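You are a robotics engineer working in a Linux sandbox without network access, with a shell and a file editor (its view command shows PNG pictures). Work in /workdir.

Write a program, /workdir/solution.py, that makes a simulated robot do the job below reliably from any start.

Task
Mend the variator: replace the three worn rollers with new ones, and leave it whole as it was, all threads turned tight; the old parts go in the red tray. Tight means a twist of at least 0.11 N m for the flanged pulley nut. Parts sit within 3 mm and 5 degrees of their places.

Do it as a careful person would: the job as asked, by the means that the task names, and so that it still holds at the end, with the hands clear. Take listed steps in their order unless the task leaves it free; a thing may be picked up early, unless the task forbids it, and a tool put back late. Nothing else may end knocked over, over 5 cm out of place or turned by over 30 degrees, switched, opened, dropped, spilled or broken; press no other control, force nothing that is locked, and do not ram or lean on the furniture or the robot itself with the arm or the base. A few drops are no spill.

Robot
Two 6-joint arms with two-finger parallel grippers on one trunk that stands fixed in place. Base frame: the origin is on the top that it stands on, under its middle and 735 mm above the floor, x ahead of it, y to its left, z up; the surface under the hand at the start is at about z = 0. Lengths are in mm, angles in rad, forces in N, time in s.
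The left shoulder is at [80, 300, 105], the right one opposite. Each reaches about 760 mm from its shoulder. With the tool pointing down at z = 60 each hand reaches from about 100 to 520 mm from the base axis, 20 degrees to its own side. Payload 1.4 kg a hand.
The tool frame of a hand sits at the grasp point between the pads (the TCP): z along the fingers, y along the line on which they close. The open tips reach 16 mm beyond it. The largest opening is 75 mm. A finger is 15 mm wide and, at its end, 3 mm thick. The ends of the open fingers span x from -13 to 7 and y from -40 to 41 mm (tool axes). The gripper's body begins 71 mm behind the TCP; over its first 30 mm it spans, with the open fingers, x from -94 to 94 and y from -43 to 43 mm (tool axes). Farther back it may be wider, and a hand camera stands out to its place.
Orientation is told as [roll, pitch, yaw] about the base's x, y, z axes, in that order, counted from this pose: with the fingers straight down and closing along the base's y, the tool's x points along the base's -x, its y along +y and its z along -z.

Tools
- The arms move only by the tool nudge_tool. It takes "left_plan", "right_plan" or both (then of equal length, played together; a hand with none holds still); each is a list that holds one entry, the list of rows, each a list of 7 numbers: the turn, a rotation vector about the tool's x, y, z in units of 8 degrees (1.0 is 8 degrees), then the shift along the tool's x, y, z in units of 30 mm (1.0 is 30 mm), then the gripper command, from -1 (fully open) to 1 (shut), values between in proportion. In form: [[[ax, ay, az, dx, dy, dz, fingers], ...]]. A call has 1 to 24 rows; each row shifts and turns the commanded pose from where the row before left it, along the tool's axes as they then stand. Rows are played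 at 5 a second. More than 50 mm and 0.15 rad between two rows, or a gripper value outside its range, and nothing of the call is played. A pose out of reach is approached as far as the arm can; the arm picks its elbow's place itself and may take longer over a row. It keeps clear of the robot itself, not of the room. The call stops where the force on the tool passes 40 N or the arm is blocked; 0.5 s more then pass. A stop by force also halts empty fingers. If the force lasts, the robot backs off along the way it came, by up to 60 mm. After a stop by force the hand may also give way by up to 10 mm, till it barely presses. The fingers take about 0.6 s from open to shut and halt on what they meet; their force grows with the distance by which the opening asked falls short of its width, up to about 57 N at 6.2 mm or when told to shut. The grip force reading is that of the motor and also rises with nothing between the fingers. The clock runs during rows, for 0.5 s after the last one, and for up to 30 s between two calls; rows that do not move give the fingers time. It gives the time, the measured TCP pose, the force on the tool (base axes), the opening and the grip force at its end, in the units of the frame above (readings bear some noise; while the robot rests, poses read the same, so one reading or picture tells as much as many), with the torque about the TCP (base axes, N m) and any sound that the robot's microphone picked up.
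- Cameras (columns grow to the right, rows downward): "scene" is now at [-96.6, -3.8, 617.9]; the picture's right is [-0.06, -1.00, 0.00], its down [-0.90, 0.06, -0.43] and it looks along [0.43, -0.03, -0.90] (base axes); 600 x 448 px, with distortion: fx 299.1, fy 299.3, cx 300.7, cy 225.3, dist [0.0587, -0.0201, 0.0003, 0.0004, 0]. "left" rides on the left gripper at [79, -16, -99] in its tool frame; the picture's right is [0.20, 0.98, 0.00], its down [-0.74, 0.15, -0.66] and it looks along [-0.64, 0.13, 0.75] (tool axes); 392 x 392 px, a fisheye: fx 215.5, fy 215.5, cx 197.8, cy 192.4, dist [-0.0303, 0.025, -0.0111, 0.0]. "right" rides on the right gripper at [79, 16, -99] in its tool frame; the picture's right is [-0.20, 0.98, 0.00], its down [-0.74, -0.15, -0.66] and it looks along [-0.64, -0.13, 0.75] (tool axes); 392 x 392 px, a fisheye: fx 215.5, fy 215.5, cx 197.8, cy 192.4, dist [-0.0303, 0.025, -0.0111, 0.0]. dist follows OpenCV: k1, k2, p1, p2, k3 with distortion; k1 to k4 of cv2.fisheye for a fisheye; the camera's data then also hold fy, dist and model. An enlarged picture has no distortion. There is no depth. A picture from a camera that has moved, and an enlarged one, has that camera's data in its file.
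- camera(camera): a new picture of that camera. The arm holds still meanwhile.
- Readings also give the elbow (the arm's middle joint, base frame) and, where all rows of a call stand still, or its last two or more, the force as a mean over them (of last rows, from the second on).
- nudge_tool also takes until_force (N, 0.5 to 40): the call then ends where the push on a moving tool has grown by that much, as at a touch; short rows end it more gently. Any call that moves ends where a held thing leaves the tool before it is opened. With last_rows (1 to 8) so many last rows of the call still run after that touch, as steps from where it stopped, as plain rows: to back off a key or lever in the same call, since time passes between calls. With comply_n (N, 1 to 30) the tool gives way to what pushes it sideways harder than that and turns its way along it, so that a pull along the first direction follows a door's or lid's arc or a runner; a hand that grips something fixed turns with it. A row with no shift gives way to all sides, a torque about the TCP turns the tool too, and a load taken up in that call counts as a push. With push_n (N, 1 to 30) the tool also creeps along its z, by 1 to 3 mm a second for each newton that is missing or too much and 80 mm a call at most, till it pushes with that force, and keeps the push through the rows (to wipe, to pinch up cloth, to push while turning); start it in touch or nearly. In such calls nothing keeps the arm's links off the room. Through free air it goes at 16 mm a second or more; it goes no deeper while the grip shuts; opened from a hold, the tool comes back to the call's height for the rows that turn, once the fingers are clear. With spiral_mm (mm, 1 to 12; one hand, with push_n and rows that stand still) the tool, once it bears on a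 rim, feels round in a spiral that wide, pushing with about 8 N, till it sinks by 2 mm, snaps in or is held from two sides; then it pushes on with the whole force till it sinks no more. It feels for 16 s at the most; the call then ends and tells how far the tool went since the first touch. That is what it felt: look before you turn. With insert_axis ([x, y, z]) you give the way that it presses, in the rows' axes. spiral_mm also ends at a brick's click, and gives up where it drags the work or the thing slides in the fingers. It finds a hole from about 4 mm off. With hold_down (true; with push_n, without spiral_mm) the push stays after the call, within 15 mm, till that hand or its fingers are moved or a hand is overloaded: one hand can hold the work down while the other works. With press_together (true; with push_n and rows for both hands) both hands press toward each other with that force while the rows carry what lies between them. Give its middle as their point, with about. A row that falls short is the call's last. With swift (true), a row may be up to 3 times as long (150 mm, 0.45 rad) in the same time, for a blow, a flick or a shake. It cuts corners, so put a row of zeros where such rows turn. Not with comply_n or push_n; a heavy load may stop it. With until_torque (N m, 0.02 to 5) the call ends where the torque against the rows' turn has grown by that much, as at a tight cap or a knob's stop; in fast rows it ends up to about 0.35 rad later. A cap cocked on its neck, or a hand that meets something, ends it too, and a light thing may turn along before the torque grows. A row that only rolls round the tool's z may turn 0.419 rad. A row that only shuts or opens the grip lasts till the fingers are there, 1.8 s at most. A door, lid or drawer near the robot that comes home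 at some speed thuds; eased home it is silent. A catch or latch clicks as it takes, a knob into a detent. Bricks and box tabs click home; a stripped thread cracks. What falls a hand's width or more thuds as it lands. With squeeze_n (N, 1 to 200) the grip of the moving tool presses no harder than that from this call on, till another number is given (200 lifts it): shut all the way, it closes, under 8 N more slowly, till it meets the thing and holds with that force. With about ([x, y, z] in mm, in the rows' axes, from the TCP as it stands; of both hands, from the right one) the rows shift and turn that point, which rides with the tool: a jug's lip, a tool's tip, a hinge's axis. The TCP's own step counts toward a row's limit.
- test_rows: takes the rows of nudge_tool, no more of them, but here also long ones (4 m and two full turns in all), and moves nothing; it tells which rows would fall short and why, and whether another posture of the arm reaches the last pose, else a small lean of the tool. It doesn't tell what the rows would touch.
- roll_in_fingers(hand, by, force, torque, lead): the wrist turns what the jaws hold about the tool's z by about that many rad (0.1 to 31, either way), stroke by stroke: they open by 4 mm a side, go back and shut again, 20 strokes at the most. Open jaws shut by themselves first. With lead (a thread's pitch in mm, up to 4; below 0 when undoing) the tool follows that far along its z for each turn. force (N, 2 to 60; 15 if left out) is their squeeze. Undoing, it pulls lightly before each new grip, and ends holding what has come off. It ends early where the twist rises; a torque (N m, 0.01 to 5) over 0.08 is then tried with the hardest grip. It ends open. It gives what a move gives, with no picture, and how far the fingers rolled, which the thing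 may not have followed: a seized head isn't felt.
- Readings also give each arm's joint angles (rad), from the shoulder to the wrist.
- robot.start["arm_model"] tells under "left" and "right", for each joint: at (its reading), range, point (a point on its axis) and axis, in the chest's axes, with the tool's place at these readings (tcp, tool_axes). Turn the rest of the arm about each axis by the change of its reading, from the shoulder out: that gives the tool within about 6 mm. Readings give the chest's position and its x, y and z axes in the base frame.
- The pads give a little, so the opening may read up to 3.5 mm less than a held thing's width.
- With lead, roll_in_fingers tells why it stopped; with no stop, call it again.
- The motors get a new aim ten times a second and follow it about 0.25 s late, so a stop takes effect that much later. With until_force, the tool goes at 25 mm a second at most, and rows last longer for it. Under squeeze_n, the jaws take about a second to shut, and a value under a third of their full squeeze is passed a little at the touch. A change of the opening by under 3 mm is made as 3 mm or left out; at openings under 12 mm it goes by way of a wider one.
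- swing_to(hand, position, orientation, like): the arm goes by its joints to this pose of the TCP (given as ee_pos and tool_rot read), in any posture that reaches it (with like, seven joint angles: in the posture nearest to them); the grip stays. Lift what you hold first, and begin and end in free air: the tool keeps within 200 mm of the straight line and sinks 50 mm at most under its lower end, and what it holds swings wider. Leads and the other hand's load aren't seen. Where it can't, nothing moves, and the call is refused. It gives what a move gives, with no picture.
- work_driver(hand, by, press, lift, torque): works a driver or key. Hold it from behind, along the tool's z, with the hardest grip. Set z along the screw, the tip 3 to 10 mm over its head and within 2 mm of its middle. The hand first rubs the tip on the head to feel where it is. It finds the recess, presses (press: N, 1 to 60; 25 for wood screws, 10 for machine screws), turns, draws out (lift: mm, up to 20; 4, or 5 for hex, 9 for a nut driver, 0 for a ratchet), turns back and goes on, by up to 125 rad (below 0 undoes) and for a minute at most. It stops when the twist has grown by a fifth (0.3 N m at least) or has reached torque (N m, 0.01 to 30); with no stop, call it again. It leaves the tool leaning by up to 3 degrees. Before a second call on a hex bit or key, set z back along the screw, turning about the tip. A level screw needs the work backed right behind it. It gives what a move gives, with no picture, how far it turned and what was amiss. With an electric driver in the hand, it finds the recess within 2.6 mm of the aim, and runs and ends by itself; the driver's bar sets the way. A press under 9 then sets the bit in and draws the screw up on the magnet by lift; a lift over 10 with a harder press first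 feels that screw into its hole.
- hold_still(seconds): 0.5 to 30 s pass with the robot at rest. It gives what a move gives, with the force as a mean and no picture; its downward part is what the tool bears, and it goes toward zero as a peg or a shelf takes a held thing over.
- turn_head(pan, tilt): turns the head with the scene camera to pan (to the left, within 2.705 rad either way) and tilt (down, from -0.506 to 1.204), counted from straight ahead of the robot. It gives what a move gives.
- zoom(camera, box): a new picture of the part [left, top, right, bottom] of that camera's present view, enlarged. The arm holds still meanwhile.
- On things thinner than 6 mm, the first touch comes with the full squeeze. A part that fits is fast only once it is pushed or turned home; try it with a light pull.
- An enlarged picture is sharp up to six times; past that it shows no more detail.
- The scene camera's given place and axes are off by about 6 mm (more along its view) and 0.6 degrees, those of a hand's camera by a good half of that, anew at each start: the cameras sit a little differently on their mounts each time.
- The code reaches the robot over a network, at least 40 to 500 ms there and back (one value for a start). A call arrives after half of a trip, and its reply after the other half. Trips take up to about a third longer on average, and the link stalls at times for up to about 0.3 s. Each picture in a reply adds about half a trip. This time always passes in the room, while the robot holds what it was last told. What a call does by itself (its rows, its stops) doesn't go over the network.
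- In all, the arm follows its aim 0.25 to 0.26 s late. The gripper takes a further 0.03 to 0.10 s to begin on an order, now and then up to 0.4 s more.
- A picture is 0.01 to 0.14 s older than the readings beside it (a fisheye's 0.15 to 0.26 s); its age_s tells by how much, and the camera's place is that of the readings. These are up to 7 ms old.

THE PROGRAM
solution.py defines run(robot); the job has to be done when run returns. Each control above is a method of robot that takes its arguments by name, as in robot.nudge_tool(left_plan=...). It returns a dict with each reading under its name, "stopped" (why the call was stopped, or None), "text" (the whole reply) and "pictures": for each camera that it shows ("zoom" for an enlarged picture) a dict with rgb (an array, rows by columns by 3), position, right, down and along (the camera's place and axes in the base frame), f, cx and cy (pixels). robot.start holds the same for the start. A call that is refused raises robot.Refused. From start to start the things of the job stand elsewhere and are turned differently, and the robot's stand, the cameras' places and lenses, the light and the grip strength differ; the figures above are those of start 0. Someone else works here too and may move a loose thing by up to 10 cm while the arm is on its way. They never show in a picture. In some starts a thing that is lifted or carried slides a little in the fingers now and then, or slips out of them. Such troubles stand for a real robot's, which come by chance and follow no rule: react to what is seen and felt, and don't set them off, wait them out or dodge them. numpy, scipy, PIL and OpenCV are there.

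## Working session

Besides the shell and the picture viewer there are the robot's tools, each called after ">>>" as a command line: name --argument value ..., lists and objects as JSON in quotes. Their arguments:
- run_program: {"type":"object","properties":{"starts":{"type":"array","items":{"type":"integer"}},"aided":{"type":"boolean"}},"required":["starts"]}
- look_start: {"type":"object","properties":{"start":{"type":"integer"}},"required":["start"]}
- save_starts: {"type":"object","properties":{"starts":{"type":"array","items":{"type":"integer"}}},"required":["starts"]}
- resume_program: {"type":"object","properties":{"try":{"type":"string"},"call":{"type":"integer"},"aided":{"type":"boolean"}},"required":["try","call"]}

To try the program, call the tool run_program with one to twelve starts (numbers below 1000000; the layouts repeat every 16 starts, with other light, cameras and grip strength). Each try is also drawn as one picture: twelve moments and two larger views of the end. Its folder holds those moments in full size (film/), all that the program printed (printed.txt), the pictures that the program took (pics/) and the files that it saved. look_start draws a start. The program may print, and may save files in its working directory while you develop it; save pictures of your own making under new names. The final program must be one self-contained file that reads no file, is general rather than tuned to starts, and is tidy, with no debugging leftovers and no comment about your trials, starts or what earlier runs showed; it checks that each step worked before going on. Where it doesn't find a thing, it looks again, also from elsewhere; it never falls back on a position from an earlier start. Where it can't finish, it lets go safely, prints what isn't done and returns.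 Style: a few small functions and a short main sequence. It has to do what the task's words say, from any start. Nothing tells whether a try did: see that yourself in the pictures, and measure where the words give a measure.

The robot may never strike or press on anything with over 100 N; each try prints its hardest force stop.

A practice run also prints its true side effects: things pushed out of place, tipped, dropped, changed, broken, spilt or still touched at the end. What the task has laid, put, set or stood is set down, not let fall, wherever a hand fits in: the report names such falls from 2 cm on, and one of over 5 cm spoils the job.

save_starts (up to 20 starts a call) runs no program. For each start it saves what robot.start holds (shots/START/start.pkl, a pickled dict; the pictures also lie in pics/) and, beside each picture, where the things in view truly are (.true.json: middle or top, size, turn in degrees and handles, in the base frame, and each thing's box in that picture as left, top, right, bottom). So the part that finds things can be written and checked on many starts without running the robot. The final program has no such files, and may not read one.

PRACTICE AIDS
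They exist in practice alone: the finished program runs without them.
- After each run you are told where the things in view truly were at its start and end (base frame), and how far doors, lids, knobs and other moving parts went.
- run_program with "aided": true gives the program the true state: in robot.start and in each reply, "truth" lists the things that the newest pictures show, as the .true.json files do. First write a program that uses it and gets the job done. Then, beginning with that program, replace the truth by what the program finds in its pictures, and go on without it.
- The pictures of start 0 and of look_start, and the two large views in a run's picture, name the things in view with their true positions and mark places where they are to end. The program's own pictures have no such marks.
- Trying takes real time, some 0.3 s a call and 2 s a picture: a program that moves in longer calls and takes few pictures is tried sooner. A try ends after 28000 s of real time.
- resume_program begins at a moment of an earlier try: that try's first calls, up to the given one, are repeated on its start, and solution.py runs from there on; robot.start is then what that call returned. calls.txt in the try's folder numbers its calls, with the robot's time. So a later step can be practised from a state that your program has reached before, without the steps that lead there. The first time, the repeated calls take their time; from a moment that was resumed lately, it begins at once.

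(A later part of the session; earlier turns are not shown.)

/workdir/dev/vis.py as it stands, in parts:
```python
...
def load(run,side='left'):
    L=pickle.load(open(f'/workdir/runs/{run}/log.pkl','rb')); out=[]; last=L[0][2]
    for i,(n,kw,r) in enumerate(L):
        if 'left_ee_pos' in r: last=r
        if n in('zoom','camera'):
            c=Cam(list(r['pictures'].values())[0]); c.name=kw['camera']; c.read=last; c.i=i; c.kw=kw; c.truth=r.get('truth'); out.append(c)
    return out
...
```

```bash
cd /workdir; cat src/e_*.py
```

```text
# ---------------------------------------------------------------- loose parts

def lying(view, part, at, tilt):
    """The part's poses with this tilt, in all directions, that put it where the view shows this point."""
    for yaw in np.radians(np.arange(0, 360, 15)) if 0 < tilt < np.pi else [0]:
        T = upright((0, 0, 0), yaw) @ pose(rotation=turn([tilt, 0, 0]))
        hull = place(T, part.hull)
        middle = view.point_at(view.project(at), at[2] - 12 + hull[:, 2].mean() - hull[:, 2].min())
        yield moved(T, middle - hull.mean(0))


def identify(bench, view, part, at):
    """The pose of the part whose colour the view shows at this point, or None."""
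    ray = (at - view.camera[:3, 3]) / np.linalg.norm(at - view.camera[:3, 3])

    def fit(guesses, sway=0.08):
        doubt = spread(*[part.radius / 5] * 3, sway, sway, 0.15)
        doubt[:3, :3] += (part.radius / 2.5) ** 2 * np.outer(ray, ray)
        T, _, met = view.find(part.shape, guesses, doubt)
        if part.period:
            T, _, met = view.find(part.shape, turns_of(part, T), doubt)
        hull = place(T, part.hull)
        gap = min(*bench.clearance(hull), *hull[:, 2])
        return met - max(0, abs(gap) - 10) / 50 - sway, met, T

    fits = [fit(list(lying(view, part, at, tilt)), 0.04 if tilt == part.tilts[0] else 0.08) for tilt in part.tilts]
    if part is PLATE:  # its rim looks the same from the other face, and when it leans the other way
        T = max(fits, key=lambda fit: fit[1])[2]
        fits += [fit([moved(T, np.r_[0, 0, 0, spin * ray]) @ pose(rotation=turn([flip, 0, 0]))])
                 for spin, flip in grid((0, np.pi), (0, np.pi))[1:]]
    inside = [drum(0.66 * part.radius, part.hull[:, 2].mean())]
    fits = [fit for fit in fits if part.matches(view.tones(place(fit[2], inside)) - bench.wood).mean() > 0.43]
    _, met, T = max(fits, key=lambda fit: fit[0], default=(0, 0, None))
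    return T if met > 0.5 else None


def look_down(bench, hand, G):
    """Brings the hand high over this pose and maps the table around it. Gives the view."""
    hand.travel(hand.aloft(G))
    return bench.survey(hand.look(G[:3, 3] * [1, 1, 0] + drum(130, 0, sides=8)))


def visit(bench, at, aspect):
    """Has the nearer hand, turned by aspect, look down on this point. Gives the hand and its view."""
    hand = bench.use(min(bench.hands, key=lambda hand: apart(hand.pivots[0], at) - 120 * (hand in bench.takers)))
    return hand, look_down(bench, hand, hand_pose(np.clip(at, -330, 350), hand.bearing(at) + aspect))


def likely_places(bench, part, aspect):
    """Where a loose part may be: where it was laid, where the head sees it, and where the hands do on a tour."""
    if part in bench.laid:
        yield np.r_[bench.laid[part][:2, 3], 12]
    for _ in range(2):
        bench.rest(*bench.hands)
        view = bench.survey()
        yield from bench.spots(part, view, bench.changes(view))
    region = (depth_in(bench.open) > 10) | (apart(TABLE, bench.axis) < 130)
    for at in (bench.axis[:2] + (80, 0), (130, -100), (240, -290), (340, -130), (340, 130), (240, 290), (130, 100)):
        with suppress(Mishap):
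            yield from bench.spots(part, visit(bench, np.r_[at, 0.], aspect)[1], region)[:2]


def inspect(bench, part, at, aspect):
    """The part's pose as a hand sees it at about this point, or None."""
    view = visit(bench, at, aspect)[0].look(at + drum(part.radius + 35, 0, sides=8))
    near = [spot for spot in bench.spots(part, view) if np.linalg.norm(spot - at) < 23 + part.radius]
    near.sort(key=lambda spot: apart(spot, at))
    fits = (identify(bench, view, part, spot) for spot in [*near[:2], at])
    return next((T for T in fits if T is not None), None)


def seek(bench, part):
    """The pose of a loose part, or None. Of turns that look the same, it gives the one that the part was laid with."""
    for aspect, at in ((aspect, at) for aspect in (0, 1.4, -1.4) for at in likely_places(bench, part, aspect)):
        with suppress(Mishap):
            if (T := inspect(bench, part, at, aspect)) is not None:
                change = heading((np.linalg.inv(T) @ bench.laid.get(part, T))[:3, 0])
                return T @ upright((0, 0, 0), change - wrap(change, part.period)) if part.period else T
    return None


def holds(bench, part, T):
    """Where fingers can close on the part: the point that their tips aim at, how short they stay, yaw, width, cost."""
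    along, lies = heading(T[:3, 2]) + np.array([0, np.pi]), abs(T[2, 2]) < 0.7
    if part is PLATE:
        ahead = heading(T[:3, 0]) - bench.turn + bench.main.bearing(bench.axis)
        yaws = [(ahead + aside + k * part.period, 0.5 * abs(k)) for aside in (-1.4, 1.4) for k in (-1, 0, 1)]
        yaws += [(yaw, 0.7) for yaw in along]
        return [(place(T, HUB_GRIP * UP), 0, yaw, part.width, cost) for yaw, cost in yaws]
    if part is NUT and T[2, 2] > 0.7:
        return [(place(T, NUT_GRIP * UP), 0, heading(T[:3, 0]) + k * part.period, part.width, 0) for k in range(6)]
    yaws = np.add.outer(along, (0, -0.35, 0.35) if lies else np.arange(6) * np.pi / 6).ravel()
    by_ends = [(T[:3, 3], 1.5, yaw + np.pi / 2, part.width, 0) for yaw in along if lies and part is not NUT]
    return by_ends + [(T[:3, 3], -2, yaw, 0.95 * np.ptp(part.hull[:, 0]), 0) for yaw in yaws]


def askew(part, held, pitch=0.):
    """How far a held part is from the way it should lie, with the hand at this pitch."""
    return abs(np.arccos((np.sin(pitch) * held[0, 2] - np.cos(pitch) * held[2, 2]).clip(-1, 1)) - part.tilts[0])


def best_pitch(part, held):
    pitches = np.radians(np.arange(-38, 29, 2))
    return pitches[np.argmin(askew(part, held, pitches) + 0.1 * abs(pitches))]


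def fit_for_work(bench, hand, part, held, width):
    return hand in bench.takers and abs(width - part.width) < 2.3 and askew(part, held) < 0.1


def grip_costs(bench, part, T, G, width):
    """For each hand, what speaks against gripping the part at T with the hand at G, apart from the things around."""
    loose = np.linalg.inv(G) @ T
    held = squared(loose)
    squaring = np.linalg.norm(step_to(loose, held)[3:])
    cost = 4 * askew(part, held, best_pitch(part, held)) + squaring + 10 * squaring ** 2
    cost += 0.8 * bench.times_tried(G)
    for hand in bench.hands:
        twist = abs(wrap(heading(G[:3, 1]) - np.pi / 2 - hand.bearing(T[:3, 3])))
        effort = apart(hand.pivots[0], T[:3, 3]) / 1500 + 0.02 * twist
        yield hand, cost + effort + 1.5 * (not fit_for_work(bench, hand, part, held, width))


def grips(bench, part, T):
    """Ways to grip a loose part, the best first: the hand, its pose, the part's width and the fingers' opening."""
    floor, ways = place(T, part.hull)[:, 2].min(), []
    for point, short, yaw, width, extra in holds(bench, part, T):
        for pitch, lean in np.radians(grid((0, 6, -6, 12, -12, 20, -20, 27, -27, -38), (0, 8, -8, 16, -16))):
            costs = list(grip_costs(bench, part, T, hand_pose(point, yaw, pitch, lean, short), width))
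            for opening, rise, worse in ((width + SPARE, 0, 0), (width + 9, 0, 0.3), (width + 9, 3, 0.8)):
                G = hand_pose(point, yaw, pitch, lean, short + rise)
                worse += extra + abs(pitch) + 1.5 * abs(lean) + bench.crowding(place(G, hand_points(opening))) / 10
                ways += [(cost + worse, hand, G, width, opening) for hand, cost in costs]

    def room(points):
        return min(bench.clearance(points).min(), points[:, 2].min() - floor + 1)

    ways.sort(key=lambda way: way[0])
    for (for_hand, for_tips), (_, hand, G, width, opening) in itertools.product(((9, 2), (5, 1)), ways):
        whole = np.vstack([hand_points(opening), hand_points(width)])
        if room(place(G, hand_points(opening, 22))) > for_hand and room(place(G, whole)) > for_tips:
            yield hand, G, width, opening


def pinch(point, angle, side):
    """The tool's pose with the fingers slanting down to this point, in this direction, with one or the other on top."""
    return hand_pose(point, angle + side * np.pi / 2, lean=side * 0.85)


def rim_grips(bench, T):
    """Ways to pinch the plate that lies on its hub, between its slots, in the form in which grips gives them."""
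    ways = []
    for slot, past, side in grid((0, 120, 240), range(24, 97, 12), (1, -1)):
        rim = place(T, 38 * flat(np.radians(slot + past)) + 3 * UP)
        angle = heading(T[:3, 3] - rim)
        G = pinch(rim, angle, side)
        points = place(G, hand_points(36))
        if min(*bench.clearance(points) - 8, *points[:, 2]) > 1:
            cost = bench.crowding(points) / 10 + 0.8 * bench.times_tried(G)
            ways += [(cost + abs(wrap(angle - hand.bearing(T[:3, 3]))), hand, G) for hand in bench.hands]
    return [(hand, G, 2.2, 36) for _, hand, G in sorted(ways, key=lambda way: way[0])]


def pick(bench, part, T):
    """Picks up the loose part at T and gives the hand that has it."""
    bench.level(place(T, 1.3 * part.hull))
    for hand, G, width, opening in rim_grips(bench, T) if part is PLATE and T[2, 2] < 0 else grips(bench, part, T):
        if hand.reaches(G) and bench.use(hand).allows(G, opening):
            break
    else:
        raise Mishap(f'the {part.name} is out of reach')
    bench.tried.append(G)
    hand.open_to(opening)
    hand.travel(moved(G, 40 * UP))
    for height, doubt in ((16, spread(3, 3, 2.5, 0.04, 0.04, 0.1)), (0, spread(1, 1, 1.2, 0.03, 0.03, 0.04))):
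        seen = hand.locate(part, [T], doubt)
        G, T = upright(seen[:3, 3], step_to(T, seen)[5]) @ pose(-T[:3, 3]) @ G, seen
        hand.go(moved(G, height * UP), 2 if height else 1.2)
    hand.take(width)
    source = hand.pose
    hand.lift(32)
    if hand.pose[2, 3] < G[2, 3] + 15:
        raise Mishap(f'the {part.name} does not come up')
    bench.laid.pop(part, None)
    hand.carry(part, T, source)
    hand.measure_held()
    return hand


def set_down(hand, G):
    hand.travel(moved(G, 22 * UP))
    hand.go(moved(G, 8 * UP))
    hand.lower(moved(G, -1 * UP))
    hand.open_to(hand.load + SPARE)
    hand.lift(30)


def resting_places(bench, hand):
    """Poses in which the hand can lay its part on the bare table, as nearly the right way up as the grip allows."""
    part, pitch, opening = hand.part, best_pitch(hand.part, hand.held), hand.load + SPARE
    for spot in bench.free_spots(part.radius, part.aside * np.sign(hand.pivots[0, :2]))[:150]:
        if any(taker.reaches(hand_pose(spot + 30 * UP, taker.bearing(spot))) for taker in bench.takers):
            for angle in (0, 0.8, -0.8, 1.5, -1.5):
                G = hand_pose(spot, hand.bearing(spot) + angle, pitch)
                hull, points = place(G @ hand.held, part.hull), place(G, hand_points(opening))
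                shift = spot - [*hull.mean(0)[:2], min(hull[:, 2].min(), points[:, 2].min() - 2)]
                G, points = moved(G, shift), points + shift
                if bench.roomy(points) and hand.allows(G, opening):
                    yield G


def turn_over(bench, hand):
    """Turns the pinched plate hub up, stands it on its far rim and lets the near one down."""
    look_down(bench, hand, hand.pose)
    side = np.sign(hand.source[2, 1])
    for spot in bench.free_spots(PLATE.radius, hand.source[:3, 3])[:150]:
        for angle in hand.bearing(spot) + np.array([0, 0.5, -0.5, 1, -1, 1.5, -1.5]):
            steep = pinch(spot + 2 * flat(angle) + 72 * UP, angle, side)
            low = moved(steep, -42 * flat(angle) - 27 * UP)
            points = np.vstack([place(G, hand_points(30)) for G in (steep, low)])
            if bench.roomy(points) and hand.allows(steep, 30) and hand.allows(low, 30):
                hand.travel(moved(steep, 22 * UP))
                hand.lower(steep)
                hand.open_to(30)
                hand.follow([hand.pose, low], 4)
                return hand.lift(30)
    return set_down(hand, hand.source)


def set_aside(bench, hand):
    """Lays the carried part on the table, after a look at the place. If there is no room, it goes back."""
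    if hand.load < 8:
        return turn_over(bench, hand)
    hand.measure_held()
    G = next(resting_places(bench, hand), hand.source)
    look_down(bench, hand, G)
    hand.measure_held()
    G = next(resting_places(bench, hand), G)
    bench.laid[hand.part] = G @ hand.held
    set_down(hand, G)


def found(bench, part):
    T = seek(bench, part)
    if T is None:
        raise Mishap(f'the {part.name} was not found')
    return T


def fetch(bench, part):
    """Picks up the loose part and gives the hand. If the grip is unfit for the work, the part is only laid better."""
    hand = pick(bench, part, found(bench, part))
    if fit_for_work(bench, hand, part, hand.held, hand.load):
        bench.tried.clear()
        return hand
    return set_aside(bench, hand)


def clear_away(bench, part):
    """Tells whether the loose part lies clear of the variator and covers nothing, and moves it if not."""
    T = found(bench, part)
    clear = apart(T[:3, 3], bench.axis) > 58 + part.radius and (part is NUT or T[2, 3] < 5)
    return clear or set_aside(bench, pick(bench, part, T))


def free_hands(bench):
    """Lays down what is still carried, lets go of the rest, and takes the hands out of the head's view."""
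    for hand in bench.hands:
        if hand.grip == 1 and not hand.part:
            hand.open_to(hand.wide)
        if apart(hand.pose[:3, 3], bench.axis) < 70 and hand.pose[2, 3] < 135:
            hand.lift(138 - hand.pose[2, 3], 4)
        if hand.part:
            set_aside(bench, hand)
        bench.rest(hand)
```

```bash
cd /workdir; cat src/f_*.py src/g_*.py
```

```text
# ---------------------------------------------------------------- the rollers
# Each step of the job is one try: it looks first, tells if the step is done, and else does the next piece of it.

def read_channels(bench):
    """Which channels the head sees with a 'new' or a 'worn' roller in place, or 'none'; None if they are covered."""
    view, channels, before = bench.close_view(), dict(new=[], worn=[], none=[]), bench.posts

    def best(shape, angles):
        return max(angles, key=lambda angle: view.scores(shape, upright(bench.axis, angle), gap=1.5)[0])

    walls = best(RIBS, np.radians(np.arange(0, 60, 0.4)))
    bench.posts += wrap(best(POSTS, (walls, walls + np.pi / 3)) - before, 2 * np.pi / 3)
    for k in range(6):
        points = place(bench.channel(k), grid(np.arange(-5, 6), np.arange(-5, 6), [7]))
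        shown = view.shows(points, [bench.axis + part[0] for part in SHAFT])
        green, blue = (np.median(view.share(colour, points[shown | ~shown.any()])) for colour in ('green', 'blue'))
        kind = 'new' if green > 0.25 else 'worn' if blue < bench.wood[0] + 0.37 else 'none'
        channels[kind if k in bench.undisturbed else 'none'].append(k)
    if not channels['new']:
        bench.posts = before
        return None
    bench.seated = [bench.channel(k) @ LYING for k in channels['new'] + channels['worn']]
    return channels


def open_channels(bench):
    channels = read_channels(bench)
    if not channels:
        raise Mishap('the channels were not seen')
    return channels


def channel_grip(bench, hand, k):
    """The best pose, in the channel's frame, in which this hand can hold a roller by its ends there, or None."""
    frame, ways = bench.channel(k), []
    shut, wide = hand_points(15, 6), hand_points(22, 6)
    for pitch, flip in grid(np.radians(np.arange(-28, 29, 4)), (0, np.pi)):
        grip = hand_pose((0, 0, 0), flip, pitch, short=2 + 5 * abs(np.tan(pitch)))
        room = min(*bench.clearance(place(frame @ grip, shut)), *1.5 + bench.clearance(place(frame @ grip, wide)), 3.5)
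        ways.append((2 * abs(pitch) - room, grip))
    for cost, grip in sorted(ways, key=lambda way: way[0]):
        if cost < 0 and hand.reaches(frame @ grip, moved(frame @ grip, 24 * UP), slack=0.05):
            return grip
    return None


def ways_in(bench, hands, channels):
    """The pairs of a hand and a channel that it can work in."""
    ways = [(hand, k) for hand in hands for k in channels if channel_grip(bench, hand, k) is not None]
    if not ways:
        raise Mishap('a channel is out of reach')
    return ways


def enter_channel(bench, hand, k):
    """Brings the fingers, with or without a roller, down into the channel. Tells whether they got there."""
    grip = channel_grip(bench, hand, k)
    if grip is None:
        raise Mishap('a channel is out of reach')
    hand.travel(bench.channel(k) @ pose([6, 0, 32]) @ grip)
    if hand.part:
        hand.measure_held()
        grip = moved(grip, [1, 0, 0] - (grip @ hand.held)[:3, 3])
        grip = moved(grip, max(0, 1 - place(grip, hand_points(15))[:, 2].min()) * UP)
    for height, near in ((22, 2), (14.5, 0.8)):
        view = bench.sight(hand)
        T, _, met = view.find(RIBS, [upright(bench.axis, bench.posts)], spread(0.2, 0.2, 0.2, 1e-3, 1e-3, 0.08))
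        bench.posts += wrap(heading(T[:3, 0]) - bench.posts) * (met > 0.4)
        hand.go(bench.channel(k) @ pose(height * UP) @ grip, near)
    return hand.lower(bench.channel(k) @ grip)


def leave_channel(bench, hand, k):
    hand.lift(16, 6)
    hand.follow([hand.pose, hand.leaned(moved(hand.pose, 16 * UP + 6 * bench.channel(k)[:3, 0]))], 8)


def lay_in_tray(bench, hand, tray):
    """Lays the carried roller down in the tray, which the head saw at this point."""
    upper, ways = hand_points(32, 25), []
    for rank, spot in enumerate(tray_spots(look_down(bench, hand, hand_pose(tray, hand.bearing(tray))))):
        for pitch, angle in grid(np.arange(-0.6, 0.45, 0.1), (0, 0.7, -0.7, 1.4, -1.4)):
            G = hand_pose(spot + 15 * UP, hand.bearing(spot) + angle, pitch, short=2)
            ways.append((bench.crowding(place(G, upper)) / 10 + abs(pitch) + 0.1 * abs(angle) + 0.1 * rank, G))
    for _, G in sorted(ways, key=lambda way: way[0]):
        if bench.clearance(place(G, upper)).min() > 9 and hand.allows(G, hand.load + 12):
            break
    else:
        raise Mishap('the tray is out of reach')
    hand.travel(moved(G, 35 * UP))
    below = place(G, TIP * UP) + drum(12, -6)
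    view = hand.look(below)
    if red_at(view, below).sum() < 0.7 * view.shows(below).sum():
        raise Mishap('the tray is not under the hand')
    hand.go(G)
    hand.open_to(hand.load + 12)
    bench.binned += 1
    hand.lift(40, 15)


def take_out_worn_rollers(bench):
    worn = open_channels(bench)['worn']
    if not worn and bench.binned >= 3:
        return True
    tray = tray_spots(bench.overview)[0]
    hands = sorted(bench.hands, key=lambda hand: apart(hand.pivots[0], tray))
    bench.takers = hands[:1]
    if len(worn) + bench.binned < 3:
        T = seek(bench, WORN)
        if T is None:
            bench.binned += 1
            return print('A worn roller that slipped is not on the table; it may not be in the tray.')
        hand = pick(bench, WORN, T)
    else:
        hand, k = ways_in(bench, hands, worn)[0]
        bench.use(hand).open_to(22)
        enter_channel(bench, hand, k)
        bench.undisturbed.discard(k)
        hand.take(WORN.width)
        hand.carry(WORN, bench.channel(k) @ LYING, hand.pose)
        leave_channel(bench, hand, k)
    return lay_in_tray(bench, hand, tray) if hand in bench.takers else set_aside(bench, hand)


def put_in_new_rollers(bench):
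    channels = open_channels(bench)
    if len(channels['new']) == 6:
        return True
    ways = dict(reversed(ways_in(bench, bench.hands, channels['none'])))
    bench.takers = list(ways)
    if hand := fetch(bench, NEW):
        for _ in range(3):
            if enter_channel(bench, hand, ways[hand]):
                hand.open_to(22)
                bench.undisturbed.add(ways[hand])
                return leave_channel(bench, hand, ways[hand])
            leave_channel(bench, hand, ways[hand])
        raise Mishap('a new roller does not go into its channel')
    return False


# ---------------------------------------------------------------- the ramp plate and the nut

def on_shaft(bench, part, *heights):
    """The part's pose on the shaft, at about one of these heights, as the hand above it sees it; or None."""
    bench.sight(bench.main)
    guesses = [T for height in heights for T in turns_of(part, upright(bench.axis + height * UP))]
    return bench.main.spot(part, guesses, spread(0.5, 0.5, 1.5, 0.01, 0.01, 0.06))


def look_at_shaft(bench, part):
    """Brings the open hand over the shaft and gives the pose of the part on it, or None."""
    hand = bench.use(bench.main)
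    hand.open_to(part.width + SPARE)
    hand.travel(hand_pose(bench.axis + (NUT_Z + 26) * UP, hand.bearing(bench.axis) - 1.35))
    return on_shaft(bench, part, *(NUT_Z if part is NUT else PLATE_Z) + np.arange(0, 13, 4))


def put_over_shaft(bench, seat, entry):
    """Lowers the carried part over the shaft, from the entry's height to its seat."""
    hand = bench.main

    def at(height):
        return moved(seat, (height - seat[2, 3]) * UP) @ np.linalg.inv(hand.held)

    hand.travel(at(SHAFT_Z + 8))
    for _ in range(4):
        hand.measure_held()
        for height, near in ((entry + 7, 1.5), (entry + 4, 0.7)):
            bench.sight(hand)
            hand.go(at(height), near)
        if hand.lower(at(seat[2, 3])):
            hand.part = None
            return
        hand.lift(entry + 8 - (hand.pose @ hand.held)[2, 3])
    raise Mishap(f'the {hand.part.name} does not go over the shaft')


def lift_plate(bench, plate):
    """Takes the plate off the shaft by its hub and sets it aside."""
    hand, hub = bench.main, bench.axis + (plate[2, 3] + HUB_GRIP) * UP
    ways = [hand_pose(hub, hand.bearing(hub) + angle) for angle in (-1.4, 1.4)]
    G = max(ways, key=lambda G: min(0.1, hand.solve(moved(G, 32 * UP))[1]))
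    hand.travel(moved(G, 32 * UP))
    for height in (12, 0):
        bench.sight(hand)
        hand.go(moved(G, height * UP), 1.2)
    hand.take(PLATE.width)
    hand.carry(PLATE, plate, hand.pose)
    bench.plated = False
    hand.lift(PLATE_Z + 32 - plate[2, 3], 4)
    set_aside(bench, hand)


def take_off_plate(bench):
    plate = None if read_channels(bench) else look_at_shaft(bench, PLATE)
    if plate is None:
        return clear_away(bench, PLATE)
    bench.turn = heading(plate[:3, 0])
    return lift_plate(bench, plate)


def put_on_plate(bench):
    hand, bench.takers = bench.main, [bench.main]
    plate = None if read_channels(bench) else look_at_shaft(bench, PLATE)
    if plate is not None:
        bench.plated = True
        return plate[2, 3] < PLATE_Z + 2.5 or lift_plate(bench, plate)
    if fetch(bench, PLATE):
        off = wrap(bench.posts - bench.turn, PLATE.period)
        seats = [upright(bench.axis + PLATE_Z * UP, bench.turn + off + k * PLATE.period) for k in (0, 1, -1)]
        seat = max(seats, key=lambda seat: min(0, hand.solve(moved(seat, 32 * UP) @ np.linalg.inv(hand.held))[1]))
        put_over_shaft(bench, seat, SHAFT_Z - 10)
        if abs(off) > 0.035:
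            hand.follow([hand.pose, moved(hand.pose, np.r_[np.zeros(5), -off])], swing=0.03)
            bench.posts -= off
        hand.open_to(PLATE.width + SPARE)
    return False


def nut_grip(bench, height, yaw):
    return hand_pose(bench.axis + (height + NUT_GRIP) * UP, yaw)


def grip_nut(bench, nut, way):
    """Turns the open hand back round the nut and grips two flats. Gives the hand's yaw."""
    hand = bench.main
    middle = hand.bearing(bench.axis)
    now = middle + wrap(heading(hand.pose[:3, 1]) - np.pi / 2 - middle)
    first = middle - 1.35 * way
    first += wrap(heading(nut[:3, 0]) - first, NUT.period)
    level = hand.pose[2, 3] - TIP - NUT_GRIP
    level = level if level > nut[2, 3] + 5 else nut[2, 3]
    count = int(abs(first - now) / 0.137) + 2
    hand.follow([hand.pose] + [nut_grip(bench, level, yaw) for yaw in np.linspace(now, first, count)[1:]])
    hand.go(nut_grip(bench, nut[2, 3], first), 1.2)
    hand.take(NUT.width)
    return first


def turn_nut(bench, nut, first, way, **options):
    """Turns the gripped nut as far as the wrist goes, up (way 1) or down (-1). Gives its pose and why it stopped."""
    hand, lead = bench.main, PITCH / (2 * np.pi)
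    by = hand.bearing(bench.axis) + way * np.pi / 2 - first
    angles = np.linspace(0, by, int(abs(by) / 0.137) + 2)
    stopped = hand.follow([nut_grip(bench, nut[2, 3] + lead * angle, first + angle) for angle in angles], **options)
    by += wrap(heading(hand.pose[:3, 1]) - np.pi / 2 - first - by)
    return upright(nut[:3, 3] + lead * by * UP, first + by), stopped


def comes_off(hand, nut):
    """Pulls lightly at the gripped nut, and lifts it off if it follows."""
    before = hand.pose
    hand.lift(5)
    if hand.pose[2, 3] < before[2, 3] + 2.5:
        hand.follow([moved(before, 5 * UP), before])
        return False
    hand.carry(NUT, nut, before)
    hand.lift(20, 5)
    return True


def resists(hand):
    """Twists the gripped nut on in small steps and tells whether it bears TIGHT."""
    for _ in range(5):
        hand.play([pose(), upright((0, 0, 0), 0.04)])
        if hand.tell('ft_torque')[2] > TIGHT:
            return True
    return False


def take_off_nut(bench):
    hand, nut = bench.main, look_at_shaft(bench, NUT)
    if nut is None:
        return clear_away(bench, NUT)
    for stroke in range(24):
        nut, _ = turn_nut(bench, nut, grip_nut(bench, nut, 1), 1)
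        if nut[2, 3] > THREAD_Z - 1 and comes_off(hand, nut):
            return set_aside(bench, hand)
        hand.open_to(NUT.width + SPARE)
        if stroke % 4 == 0 and (nut := on_shaft(bench, NUT, nut[2, 3])) is None:
            break
    raise Mishap('the nut has not come off')


def start_nut(bench):
    """Sets the nut on the shaft and gives it a first half turn."""
    if hand := fetch(bench, NUT):
        first = hand.bearing(bench.axis) + np.pi / 2
        yaw = heading((hand_pose((0, 0, 0), first) @ hand.held)[:3, 0])
        put_over_shaft(bench, upright(bench.axis + THREAD_Z * UP, yaw), SHAFT_Z)
        turn_nut(bench, hand.pose @ hand.held, first, -1, until_torque=0.25)
        hand.open_to(NUT.width + SPARE)


def screw_on_nut(bench):
    hand, nut = bench.main, look_at_shaft(bench, NUT)
    if nut is None:
        return start_nut(bench)
    if bench.tight:
        if nut[2, 3] > NUT_Z + 3:
            raise Trouble('the nut is stuck above its seat')
        return True
    for stroke in range(24):
        near, first = nut[2, 3] < NUT_Z + 1.5, grip_nut(bench, nut, -1)
        nut, stopped = turn_nut(bench, nut, first, -1, swing=0.05 if near else 0.138, until_torque=0.25)
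        bench.tight = bool(stopped) and resists(hand)
        hand.open_to(NUT.width + SPARE)
        if bench.tight:
            return False
        if (stroke % 4 == 3 or near or stopped) and (nut := on_shaft(bench, NUT, nut[2, 3])) is None:
            break
    raise Mishap('the nut has not got tight')


# ---------------------------------------------------------------- the job

STEPS = [(take_off_nut, 'take the nut off'), (take_off_plate, 'take the ramp plate off'),
         (take_out_worn_rollers, 'lay the worn rollers in the tray'), (put_in_new_rollers, 'put the new rollers in'),
         (put_on_plate, 'put the ramp plate on'), (screw_on_nut, 'screw the nut tight')]


def persist(bench, step):
    """Tries the step, with free hands each time, till it is seen to be done."""
    mishaps = 0
    for _ in range(20):
        try:
            free_hands(bench)
            bench.survey()
            if step(bench):
                return
        except (Mishap, bench.robot.Refused, ValueError) as mishap:
            print(f'A try failed: {mishap}.')
            mishaps += 1
            if mishaps == 7:
                break
    raise Trouble('too many tries failed')


def run(robot):
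    bench, left = None, list(STEPS)
    try:
        bench = Bench(robot)
        while left:
            persist(bench, left[0][0])
            left.pop(0)
        print('The variator is mended.')
    except (Trouble, robot.Refused) as trouble:
        print(f'Stopped: {trouble}. Not done: {", ".join(words for _, words in left)}.')
    for _ in range(3 if bench else 0):
        with suppress(Mishap, robot.Refused, ValueError):
            free_hands(bench)
```

```bash
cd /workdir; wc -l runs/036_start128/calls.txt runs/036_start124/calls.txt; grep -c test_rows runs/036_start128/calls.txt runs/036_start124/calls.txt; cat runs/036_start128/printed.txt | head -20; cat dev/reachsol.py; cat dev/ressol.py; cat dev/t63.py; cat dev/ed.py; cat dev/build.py
```

```text
  389 runs/036_start128/calls.txt
  510 runs/036_start124/calls.txt
  899 total
runs/036_start128/calls.txt:26
runs/036_start124/calls.txt:10
A try failed: the right camera does not show the new roller where it should be.
A try failed: the new roller is out of reach.
A try failed: the new roller is out of reach.
A try failed: the new roller is out of reach.
A try failed: the new roller is out of reach.
A try failed: the new roller is out of reach.
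A try failed: the new roller is out of reach.
Stopped: too many tries failed. Not done: put the new rollers in, put the ramp plate on, screw the nut tight.
import sys; sys.path.insert(0,'/workdir/dev')
from dv import *
import re, time
def run(robot):
    hands={s:Hand(robot,s) for s in ('left','right')}
    # get the idle hand's pose out of the way: both at home
    jobs=[]
    for name,side,centre,angles in (('mast','left',(0,0,0),(90,45,0,-45)),('own','left',(60,300,0),(-90,-45,0)),('other','right',(60,300,0),(-90,-45,0))):
        for a in angles:
            for tilt,az in [(0,0)]+[(t,z) for t in (20,38,55,70) for z in (-70,-35,0,35,70)]:
                for roll in range(0,360,45):
                    jobs.append((name,side,centre,a,tilt,az,roll))
    part=int(robot.start['left_joint angles'][0]*0+PART(robot))
    out=[]; t0=time.time()
    for name,side,centre,a,tilt,az,roll in jobs:
        h=hands[side]; u=flat(np.radians(a)); d=flat(np.radians(a+180+az))
        R=turn(np.radians(tilt)*np.cross(d,UP))@turn(np.radians(roll)*UP)@DOWN
        def at(r): return pose(np.array(centre)+r*u+8*UP,R)@pose([0,0,-TIP])
        pts=place(at(100),hand_points(24))
        if pts[:,2].min()<0: continue
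        rs=[r for r in np.arange(150,29,-8.) if h.reaches(at(r),slack=0.02)]
        if len(rs)<3: continue
        rs=rs[-14:]
        try:
            way,slack=h.trace(h.route(h.pose,at(rs[0]))+[at(r) for r in rs[1:]])
        except Exception as e: continue
        if slack<-0.03: continue
        poses=[h.chain(j)[0] for j in (way[0],*way[1:][-24:])]
        rows=h.rows(poses,1-2*24/75)
        try: r=robot.test_rows(**{f'{side}_plan':[rows]})
        except robot.Refused as e: continue
        txt=r.get(f'{side} hand would fall short','')
        out.append(dict(name=name,side=side,a=a,tilt=tilt,az=az,roll=roll,rs=rs,n=len(rows),txt=txt,poses=np.array(poses),joints=np.array([way[0],*way[1:][-24:]])))
    pickle.dump(out,open('reach.pkl','wb')); print(len(out),time.time()-t0)
def PART(robot):
    return int(robot.start['pictures']['scene']['rgb'].sum())%2
import sys; sys.path.insert(0,'/workdir/dev')
import dv, dropsol
CASES=[('029_start42',152),('029_start43',142),('029_start56',208)]
def run(robot):
    for name,n in CASES:
        r=dv.logs(name)[n][2]
        if r.get('time')==robot.start.get('time'): return dropsol.run(robot,(name,n))
    print('no case',robot.start.get('time'))
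import sys; sys.path.insert(0,'/workdir/dev')
from dv import *
import re
O=pickle.load(open('/workdir/runs/037_start0/reach.pkl','rb'))
for o in O:
    if o['name']==sys.argv[1] and o['a']==int(sys.argv[2]) and o['tilt']>0:
        m=re.match(r'row ([\d, ]+) \(row (\d+): ([^;]*); short by ([\d.]+)',o['txt']); first=o['n']-len(o['rs'])
        rows=[int(x) for x in m[1].split(',')] if m else []
        print(o['tilt'],o['az'],o['roll'],int(o['rs'][0]),int(o['rs'][-1]),''.join(('|' if k==first else '')+('x' if k+1 in rows else '.') for k in range(o['n'])),m[3][-12:] if m else '',m[4] if m else '',o['joints'][-1].round(2))
import os; os.chdir('/workdir')
def sub(p,a,b,new):
    s=open(p).read(); i=s.index(a); j=s.index(b,i) if b else len(s); open(p,'w').write(s[:i]+new+s[j:])
def rep(p,a,b):
    s=open(p).read(); assert a in s,a; open(p,'w').write(s.replace(a,b))
A,B,C,D,E,F,G=sorted(__import__('glob').glob('src/[a-g]_*.py'))
def _where(a):
    hits=[p for p in (A,B,C,D,E,F,G) if a in open(p).read()]
    if len(hits)!=1: print('!!! NOT APPLIED',len(hits),a[:70].replace('\n','|')); return None
    return hits[0]
def R(a,b):
    "replace text wherever it is"
    if p:=_where(a): rep(p,a,b)
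def S(a,b,new):
    "replace from a up to b wherever it is"
    if p:=_where(a): sub(p,a,b,new)
import glob
src=''.join(open(f).read() for f in sorted(glob.glob('/workdir/src/[a-z]_*.py')))
open('/workdir/dev/core.py','w').write(src)
```

```bash
cd /workdir; cat dev/dv.py; cat dev/devsol.py; cat dev/mastsol.py; ls runs | tail -20
```

```text
"""dev helpers on top of core"""
from core import *
import pickle
np.set_printoptions(precision=2,suppress=True,linewidth=200)
def logs(run): return pickle.load(open(f'/workdir/runs/{run}/log.pkl','rb'))
def readpose(r,side): return pose(r[side+'_ee_pos'],Rotation.from_euler('xyz',r[side+'_tool_rot']).as_matrix()@DOWN)
def zooms(run):
    last=None
    for i,(n,kw,r) in enumerate(logs(run)):
        if 'left_ee_pos' in r: last=r
        if n=='zoom': yield i,kw,r['pictures']['zoom'],last
def overlay(rgb,v,items,sc=2,gain=1.):
    im=cv2.resize(np.clip(rgb*float(gain),0,255).astype(np.uint8),None,fx=sc,fy=sc,interpolation=cv2.INTER_CUBIC)
    k=0
    for shape,T in items:
        for P,n,c,s in v.outline(shape,T):
            col=[(255,0,0),(0,255,255),(255,255,0),(255,0,255)][k%4]; k+=1
            for u in (v.project(P)+.5)*sc-.5: cv2.circle(im,(int(round(u[0]*4)),int(round(u[1]*4))),4,col,-1,cv2.LINE_AA,2)
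    return im
def tile(ims,cols,out='/workdir/pics/a.png'):
    h=max(i.shape[0] for i in ims);w=max(i.shape[1] for i in ims)
    W=np.zeros((h*((len(ims)+cols-1)//cols),w*min(cols,len(ims)),3),np.uint8)
    for k,i in enumerate(ims):
        if i.ndim==2: i=np.dstack([i]*3)
        W[k//cols*h:k//cols*h+i.shape[0],k%cols*w:k%cols*w+i.shape[1]]=i
    cv2.imwrite(out,W[...,::-1])
def six(s): return np.r_[s[:3],np.degrees(s[3:])]
class Rec:
    def __init__(s,robot): s._r=robot; s.start=robot.start; s.Refused=robot.Refused; s.log=[('start',{},robot.start)]
    def __getattr__(s,n):
        f=getattr(s._r,n)
        def g(**kw):
            r=f(**kw); s.log.append((n,kw,r)); return r
        return g
    def save(s): pickle.dump(s.log,open('log.pkl','wb'))
LOG=[]
def say(*a):
    if not LOG: LOG.append(open('dbg.txt','w'))
    print(*a,file=LOG[0],flush=True)
def show(h,tag='',ref=None):
    r=h.reply; T=h.pose; tip=place(T,[0,0,TIP])-(0 if ref is None else ref[:3,3])
    say(tag,'t',r['time'],'tip',tip,'rpy',np.degrees(Rotation.from_matrix(T[:3,:3]@DOWN).as_euler('xyz')),'F',h.tell('ft_force'),'T',h.tell('ft_torque'),'w',h.opening,h.tell('grip_force'),'q4,6',h.joints[[3,5]],r['stopped'] or '')
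def truth(r,name): return [t for t in r['truth'] if name in t['name']]
def extra(r):
    return [l for l in r['text'].split('\n') if not l.startswith(('left_','right_','chest','head pan','time','left joints','right joints','truth'))]
class Resume(Rec):
    """answers the first n calls from an earlier log, then goes live"""
    def __init__(s,robot,run,n):
        s._r=robot; s.Refused=getattr(robot,'Refused',ValueError); s.old=logs(run); s.start=s.old[0][2]; s.log=[s.old[0]]; s.n=n
    def __getattr__(s,n):
        def g(**kw):
            i=len(s.log)
            if i<=s.n:
                m,k,r=s.old[i]; assert m==n,(i,m,n); kw=k
            else: r=getattr(s._r,n)(**kw)
            s.log.append((n,kw,r)); return r
        return g
def views(run):
    out={}
    for v in pickle.load(open(f'/workdir/runs/{run}/views.pkl','rb')):
        w=View(dict(rgb=v.rgb,f=v.f,cx=v.middle[0],cy=v.middle[1]),v.camera,v.covers); w.rgb=v.rgb; out[v.call]=w
    return out
def rect(v,T,half,z=0,res=0.15,gain=1.,ticks=10):
    """picture laid on the plane z of frame T; x up, y left"""
    n=int(2*half/res); a=half-np.arange(n)*res
    X,Y=np.meshgrid(a,a,indexing='ij'); u=v.project(place(T,np.dstack([X,Y,X*0+z]))).astype(np.float32)
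    im=np.clip(cv2.remap(v.rgb,u[...,0],u[...,1],cv2.INTER_CUBIC)*float(gain),0,255).astype(np.uint8)
    if ticks:
        for x in np.arange(-(half//ticks)*ticks,half,ticks):
            for y in np.arange(-(half//ticks)*ticks,half,ticks): cv2.circle(im,(int(round((half-y)/res)),int(round((half-x)/res))),1,(255,0,0) if x and y else (0,255,255),-1)
    return im
class Shot:
    """a saved start as a robot whose zooms are cut from the one scene picture"""
    def __init__(s,k):
        import json,glob
        s.start=pickle.load(open(f'/workdir/shots/{k}/start.pkl','rb')); s.Refused=ValueError
        tr=json.load(open(glob.glob(f'/workdir/shots/{k}/pics/*scene.true.json')[0])); s.truth=tr if isinstance(tr,list) else tr['things']
    def camera(s,camera): return s.start
    def zoom(s,camera,box):
        p=s.start['pictures'][camera]; K=np.array([[p['f'],0,p['cx']],[0,p['fy'],p['cy']],[0,0,1]]); z=600/(box[2]-box[0])
        N=np.array([[p['f']*z,0,(p['cx']-box[0]+.5)*z-.5],[0,p['f']*z,(p['cy']-box[1]+.5)*z-.5],[0,0,1]])
        m=cv2.initUndistortRectifyMap(K,np.array(p['dist'],float),None,N,(600,448),cv2.CV_32FC1)
        return dict(pictures=dict(zoom=dict(p,rgb=cv2.remap(p['rgb'],*m,cv2.INTER_CUBIC),f=N[0,0],cx=N[0,2],cy=N[1,2])))
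import core,traceback,time as _time
VIEWS=[]
def trace(robot):
    """logs what the hands do; keeps all views"""
    H=core.Hand
    def wrapm(cls,name,after):
        old=getattr(cls,name)
        def f(s,*a,**k):
            try: r=old(s,*a,**k)
            except core.Mishap as e: say('   !!',name,e); raise
            after(s,r,a,k); return r
        setattr(cls,name,f)
    n=lambda: len(robot.log)-1
    def state(h):
        T=h.pose; return f"#{n()} t{h.reply['time']:.0f} {h.side[0]} tip{place(T,[0,0,TIP]).round(1)} rpy{np.degrees(Rotation.from_matrix(T[:3,:3]@DOWN).as_euler('xyz')).round(1)} F{h.tell('ft_force').round(0)} Tz{h.tell('ft_torque')[2]} w{h.opening} {h.reply['stopped'] or ''}"
    c0=H.call
    def call(s,name,**k):
        try: return c0(s,name,**k)
        finally:
            snd=[l for l in s.reply['text'].split('\n') if 'sound' in l.lower() or 'heard' in l.lower()]
            say('     ',state(s),len(list(k.values())[0][0]) if name=='nudge_tool' else name,{a:b for a,b in k.items() if 'plan' not in a} or '',snd or '')
    H.call=call
    wrapm(H,'go',lambda s,r,a,k: say('    go',k or '',a[1:] or '','miss',six(s.miss)))
    f0=core.View.find; MET=[0]
    def find(s,*a,**k):
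        r=f0(s,*a,**k); MET[0]=r[2]; return r
    core.View.find=find
    wrapm(H,'spot',lambda s,r,a,k: say(f'    spot {a[0].name} #{n()} met {MET[0]:.2f}',*(['None'] if r is None else ['at',r[:3,3].round(1),'z',r[:3,2],'yaw %.1f'%np.degrees(heading(r[:3,0])),'shift',six(step_to(a[1][0],r)).round(1)])))
    wrapm(H,'measure_held',lambda s,r,a,k: say('    held',s.held[:3,3],'z',s.held[:3,2]))
    wrapm(core.Bench,'spots',lambda s,r,a,k: say(f'    spots {a[0].name} #{n()}',[p.round().astype(int).tolist() for p in r]))
    i1=core.identify
    def identify(b,view,part,at):
        r=i1(b,view,part,at); say(f'    identify {part.name} #{view.call} at',at.round(),*(['None'] if r is None else ['->',r[:3,3].round(1),'z',r[:3,2]])); return r
    core.identify=identify
    s0=H.sight
    def sight(s,*a,**k):
        b=s.pose; r=s0(s,*a,**k); say(f'    sight #{n()} met {MET[0]:.2f} jump',six(step_to(b@pose([0,0,TIP]),s.pose@pose([0,0,TIP])))); return r
    H.sight=sight
    wrapm(H,'lower',lambda s,r,a,k: say('    lower',r,'miss',six(s.miss)))
    wrapm(H,'take',lambda s,r,a,k:0)
    wrapm(H,'allows',lambda s,r,a,k: say('    allows',r,s.side[0],place(a[0],[0,0,TIP]).round(),np.degrees(Rotation.from_matrix(a[0][:3,:3]@DOWN).as_euler('xyz')).round(),'open',round(a[1],1)))
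    i0=core.View.__init__
    def init(s,picture,camera,covers=()):
        i0(s,picture,camera,covers); s.rgb=picture['rgb']; s.call=n(); VIEWS.append(s); [v.__dict__.pop('colours',0) for v in VIEWS[:-5]]
    core.View.__init__=init
    import types; S0=list(core.STEPS)
    for name,f in list(vars(core).items()):
        if isinstance(f,types.FunctionType) and (f.__code__.co_varnames[:1]==('bench',) or name in('comes_off','resists')) and name not in('nut_grip','channel_grip','persist','holds','fit_for_work','open_channels','found','likely_places','visit','resting_places','grips','grip_costs','identify'):
            def g(*a,_f=f,_n=name,**k):
                say(f'> {_n}',*[x.name for x in a if isinstance(x,core.Part)],f'#{n()}')
                try: r=_f(*a,**k)
                except Exception as e:
                    if _n in [f.__name__ for f,_ in S0]+['free_hands']: say('!!!',_n,repr(e),'' if isinstance(e,core.Mishap) else traceback.format_exc())
                    raise
                if _n=='read_channels': say('  =',r,'posts',np.degrees(a[0].posts).round(1),'wood',a[0].wood)
                elif isinstance(r,np.ndarray) and r.shape==(4,4): say(f'  {_n} =',r[:3,3],'z',r[:3,2],'yaw %.1f'%np.degrees(heading(r[:3,0])))
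                elif isinstance(r,(bool,np.bool_)): say(f'  {_n} = {r}')
                return r
            setattr(core,name,g)
    core.STEPS[:]=[(getattr(core,f.__name__),w) for f,w in core.STEPS]
def slim(r):
    r=dict(r); r.pop('text',0) if 0 else 0; return r
def finish(robot):
    robot.save(); say('cpu',_time.process_time())
    import shutil; shutil.copy(core.__file__,'core.py')
    for v in VIEWS: v.__dict__.pop('colours',0)
    pickle.dump(VIEWS,open('views.pkl','wb'))
def dev_run(robot,go=None,resume=None):
    robot=Resume(robot,*resume) if resume else Rec(robot); trace(robot)
    try: (go or core.run)(robot)
    except Exception: say(traceback.format_exc()); print(traceback.format_exc()[-600:])
    finally: finish(robot)
def vws(run):
    out={}
    for v in pickle.load(open(f'/workdir/runs/{run}/views.pkl','rb')):
        w=View(dict(rgb=v.rgb,f=v.f,cx=v.middle[0],cy=v.middle[1]),v.camera,v.covers); w.rgb=v.rgb; out[v.call]=w
    return out
def label(im,t):
    im=np.ascontiguousarray(im); cv2.putText(im,str(t),(4,16),cv2.FONT_HERSHEY_SIMPLEX,.55,(255,255,0),1,cv2.LINE_AA); return im
class vws(dict):
    "views of a run by call number, built when asked for"
    def __init__(s,run): super().__init__((v.call,v) for v in pickle.load(open(f'/workdir/runs/{run}/views.pkl','rb')))
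    def __getitem__(s,k):
        v=dict.__getitem__(s,k); w=View(dict(rgb=v.rgb,f=v.f,cx=v.middle[0],cy=v.middle[1]),v.camera,v.covers); w.rgb=v.rgb; w.call=k; return w
    def raw(s,k): return dict.__getitem__(s,k)
    def items(s): return ((k,s[k]) for k in s)
    def next(s,k): return s[min(j for j in s if j>=k)]
import sys; sys.path.insert(0,'/workdir/dev')
import dv
def run(robot):
    dv.dev_run(robot)
import sys; sys.path.insert(0,'/workdir/dev')
from dv import *
import dv
def go(robot):
    b=Bench(robot); out=[]
    for h in b.hands:
        b.use(h); s=np.sign(h.pivots[0,1])
        for p,yaw in (((120,s*150,150),-s*1.57),((150,s*60,140),-s*0.5),((130,s*130,110),-s*1.0)):
            try: h.travel(h.leaned(hand_pose(p,yaw)))
            except Mishap as e: say(e); continue
            v=h.look(grid((-120,80),(-60,60),(0,260))); out.append(len(robot.log)-1)
    b.rest(*b.hands)
    head_view(robot,b.eye,drum(90,0,sides=8)); out.append(len(robot.log)-1)
    print(out)
def run(robot): dv.dev_run(robot,go)
035_start116
035_start117
036_start118
036_start119
036_start120
036_start121
036_start122
036_start123
036_start124
036_start125
036_start126
036_start127
036_start128
036_start129
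037_start0
038_start117
038_start121
038_start126
038_start127
039_start14
```

```bash
cd /workdir; cat dev/t64.py; for s in 117 127 126; do echo == $s; python3 dev/t64.py 038_start$s "ramp plate,sheave" 2>&1 | tail -22 | cut -c1-150; done; ls runs/036_start127
```

```text
"truth of things whose name holds argv[2], whenever they change"
import sys,pickle,numpy as np
L=pickle.load(open(f'/workdir/runs/{sys.argv[1]}/log.pkl','rb')); lo,hi=(int(x) for x in sys.argv[3:5]) if len(sys.argv)>4 else (0,9999)
known=[]
for i,(n,kw,r) in enumerate(L):
    for t in r.get('truth',[]):
        if any(w in t['name'] for w in sys.argv[2].split(',')) and ('roller' not in t['name'] or t['centre'][2]<60):
            c=np.r_[t['centre'],t.get('turn',t.get('yaw',0)) if isinstance(t.get('turn',t.get('yaw',0)),(int,float)) else 0]
            if not any(k==t['name'] and np.abs(c-p).max()<0.6 for k,p in known[-12:]):
                known.append((t['name'],c))
                if lo<=i<=hi: print(i,t['name'][:7],c.round(1).tolist(),end=' | ')
== 117
0 finned  [275.0, -20.0, 33.0, -90.0] | 0 sliding [275.0, -20.0, 67.0, -90.0] | 0 dark ra [274.0, -20.0, 89.0, -90.0] | 131 dark ra [274.0, -20.0, 121
== 127
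0 finned  [275.0, 30.0, 33.0, -90.0] | 0 sliding [275.0, 30.0, 67.0, -90.0] | 0 dark ra [274.0, 30.0, 89.0, -90.0] | 137 dark ra [274.0, 30.0, 117.0, 
== 126
0 finned  [225.0, -70.0, 33.0, -90.0] | 0 sliding [225.0, -70.0, 67.0, -90.0] | 0 dark ra [224.0, -70.0, 89.0, -90.0] | 135 dark ra [225.0, -70.0, 89.
calls.txt
film
film.png
pics
printed.txt
solution.py
```

```bash
cd /workdir; cat > dev/t69.py <<'E'
"turn of sheave and plate whenever it changes"
import sys,pickle,numpy as np
L=pickle.load(open(f'/workdir/runs/{sys.argv[1]}/log.pkl','rb'))
last={}
for i,(n,kw,r) in enumerate(L):
    for t in r.get('truth',[]):
        for w in ('sliding','dark ra','finned'):
            if t['name'].startswith(w):
                c=t.get('turn',t.get('yaw'))
                if last.get(w)!=c: print(f'#{i} {w[:5]} {c} z{t["centre"][2]:.0f}',end=' | '); last[w]=c
print()
E
for s in 117 127 126; do echo == $s; python3 dev/t69.py 038_start$s; grep -n "^> \(take_\|put_\|screw\|start_nut\|lift_plate\|resists\)" runs/038_start$s/dbg.txt | cut -d: -f2 | tr '\n' ' ' | sed 's/take_out_worn_rollers/W/g; s/put_in_new_rollers/N/g'; echo; grep "posts" runs/038_start$s/dbg.txt | sed 's/.*posts//; s/wood.*//' | tr '\n' ' '; echo; done
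```

```text
== 117
#0 finne -90.0 z33 | #0 slidi -90.0 z67 | #0 dark  -90.0 z89 | #134 dark  8.0 z131 | #138 dark  6.0 z30 | #140 dark  5.0 z12 | #337 dark  -90.0 z137 | #340 dark  -91.0 z121 | #343 dark  -90.0 z92 | #345 slidi -92.0 z67 | #345 dark  -92.0 z89 | 
> take_off_nut #5 > take_off_nut #110 > take_off_plate #119 > lift_plate #124 > take_off_plate #146 > W #152 > W #174 > W #197 > W #219 > N #221 > N #249 > N #288 > N #318 > put_on_plate #320 > put_over_shaft #336 > put_on_plate #349 > screw_on_nut #356 > start_nut #360 > put_over_shaft #374 > screw_on_nut #388 > resists #476 > screw_on_nut #483 
 0.0   -59.2   -59.2   -59.2   -58.8   -59.6   -59.6   -59.6   -59.6   -59.6   -59.6   -62.4  
== 127
#0 finne -90.0 z33 | #0 slidi -90.0 z67 | #0 dark  -90.0 z89 | #140 dark  -37.0 z138 | #144 dark  -38.0 z28 | #307 slidi -91.0 z67 | #357 dark  -91.0 z136 | #360 dark  -90.0 z123 | #362 dark  -91.0 z121 | #365 dark  -95.0 z101 | #371 dark  -91.0 z118 | 
> take_off_nut #5 > take_off_nut #113 > take_off_plate #123 > lift_plate #129 > take_off_plate #152 > W #158 > W #189 > W #211 > W #232 > N #234 > N #279 > N #311 > N #339 > put_on_plate #341 > put_over_shaft #356 > put_on_plate #380 > screw_on_nut #389 > start_nut #394 > put_over_shaft #409 > screw_on_nut #422 > resists #505 > screw_on_nut #511 
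 0.0   -60.0   -60.0   -59.6   -59.6   -60.0   -60.0   -60.4   -60.4   -60.4   -60.4   -60.4  
== 126
#0 finne -90.0 z33 | #0 slidi -90.0 z67 | #0 dark  -90.0 z89 | #139 dark  41.0 z134 | #140 dark  107.0 z134 | #144 dark  108.0 z32 | #145 dark  107.0 z19 | #257 slidi -88.0 z67 | #294 slidi -89.0 z67 | #348 dark  103.0 z42 | #350 dark  -13.0 z134 | #351 dark  -89.0 z134 | #357 slidi -88.0 z67 | #357 dark  -88.0 z89 | #358 slidi -92.0 z67 | #358 dark  -92.0 z89 | 
> take_off_nut #5 > take_off_nut #115 > take_off_plate #124 > lift_plate #129 > take_off_plate #153 > W #159 > W #183 > W #207 > W #230 > N #232 > N #262 > N #300 > N #333 > put_on_plate #335 > put_over_shaft #349 > put_on_plate #362 > screw_on_nut #369 > start_nut #373 > screw_on_nut #384 > start_nut #388 > put_over_shaft #407 > screw_on_nut #420 > resists #510 > screw_on_nut #515 
 0.0   -59.6   -59.6   -59.6   -59.6   -59.6   -59.6   -58.0   -58.0   -58.0   -58.4   -62.9  
```

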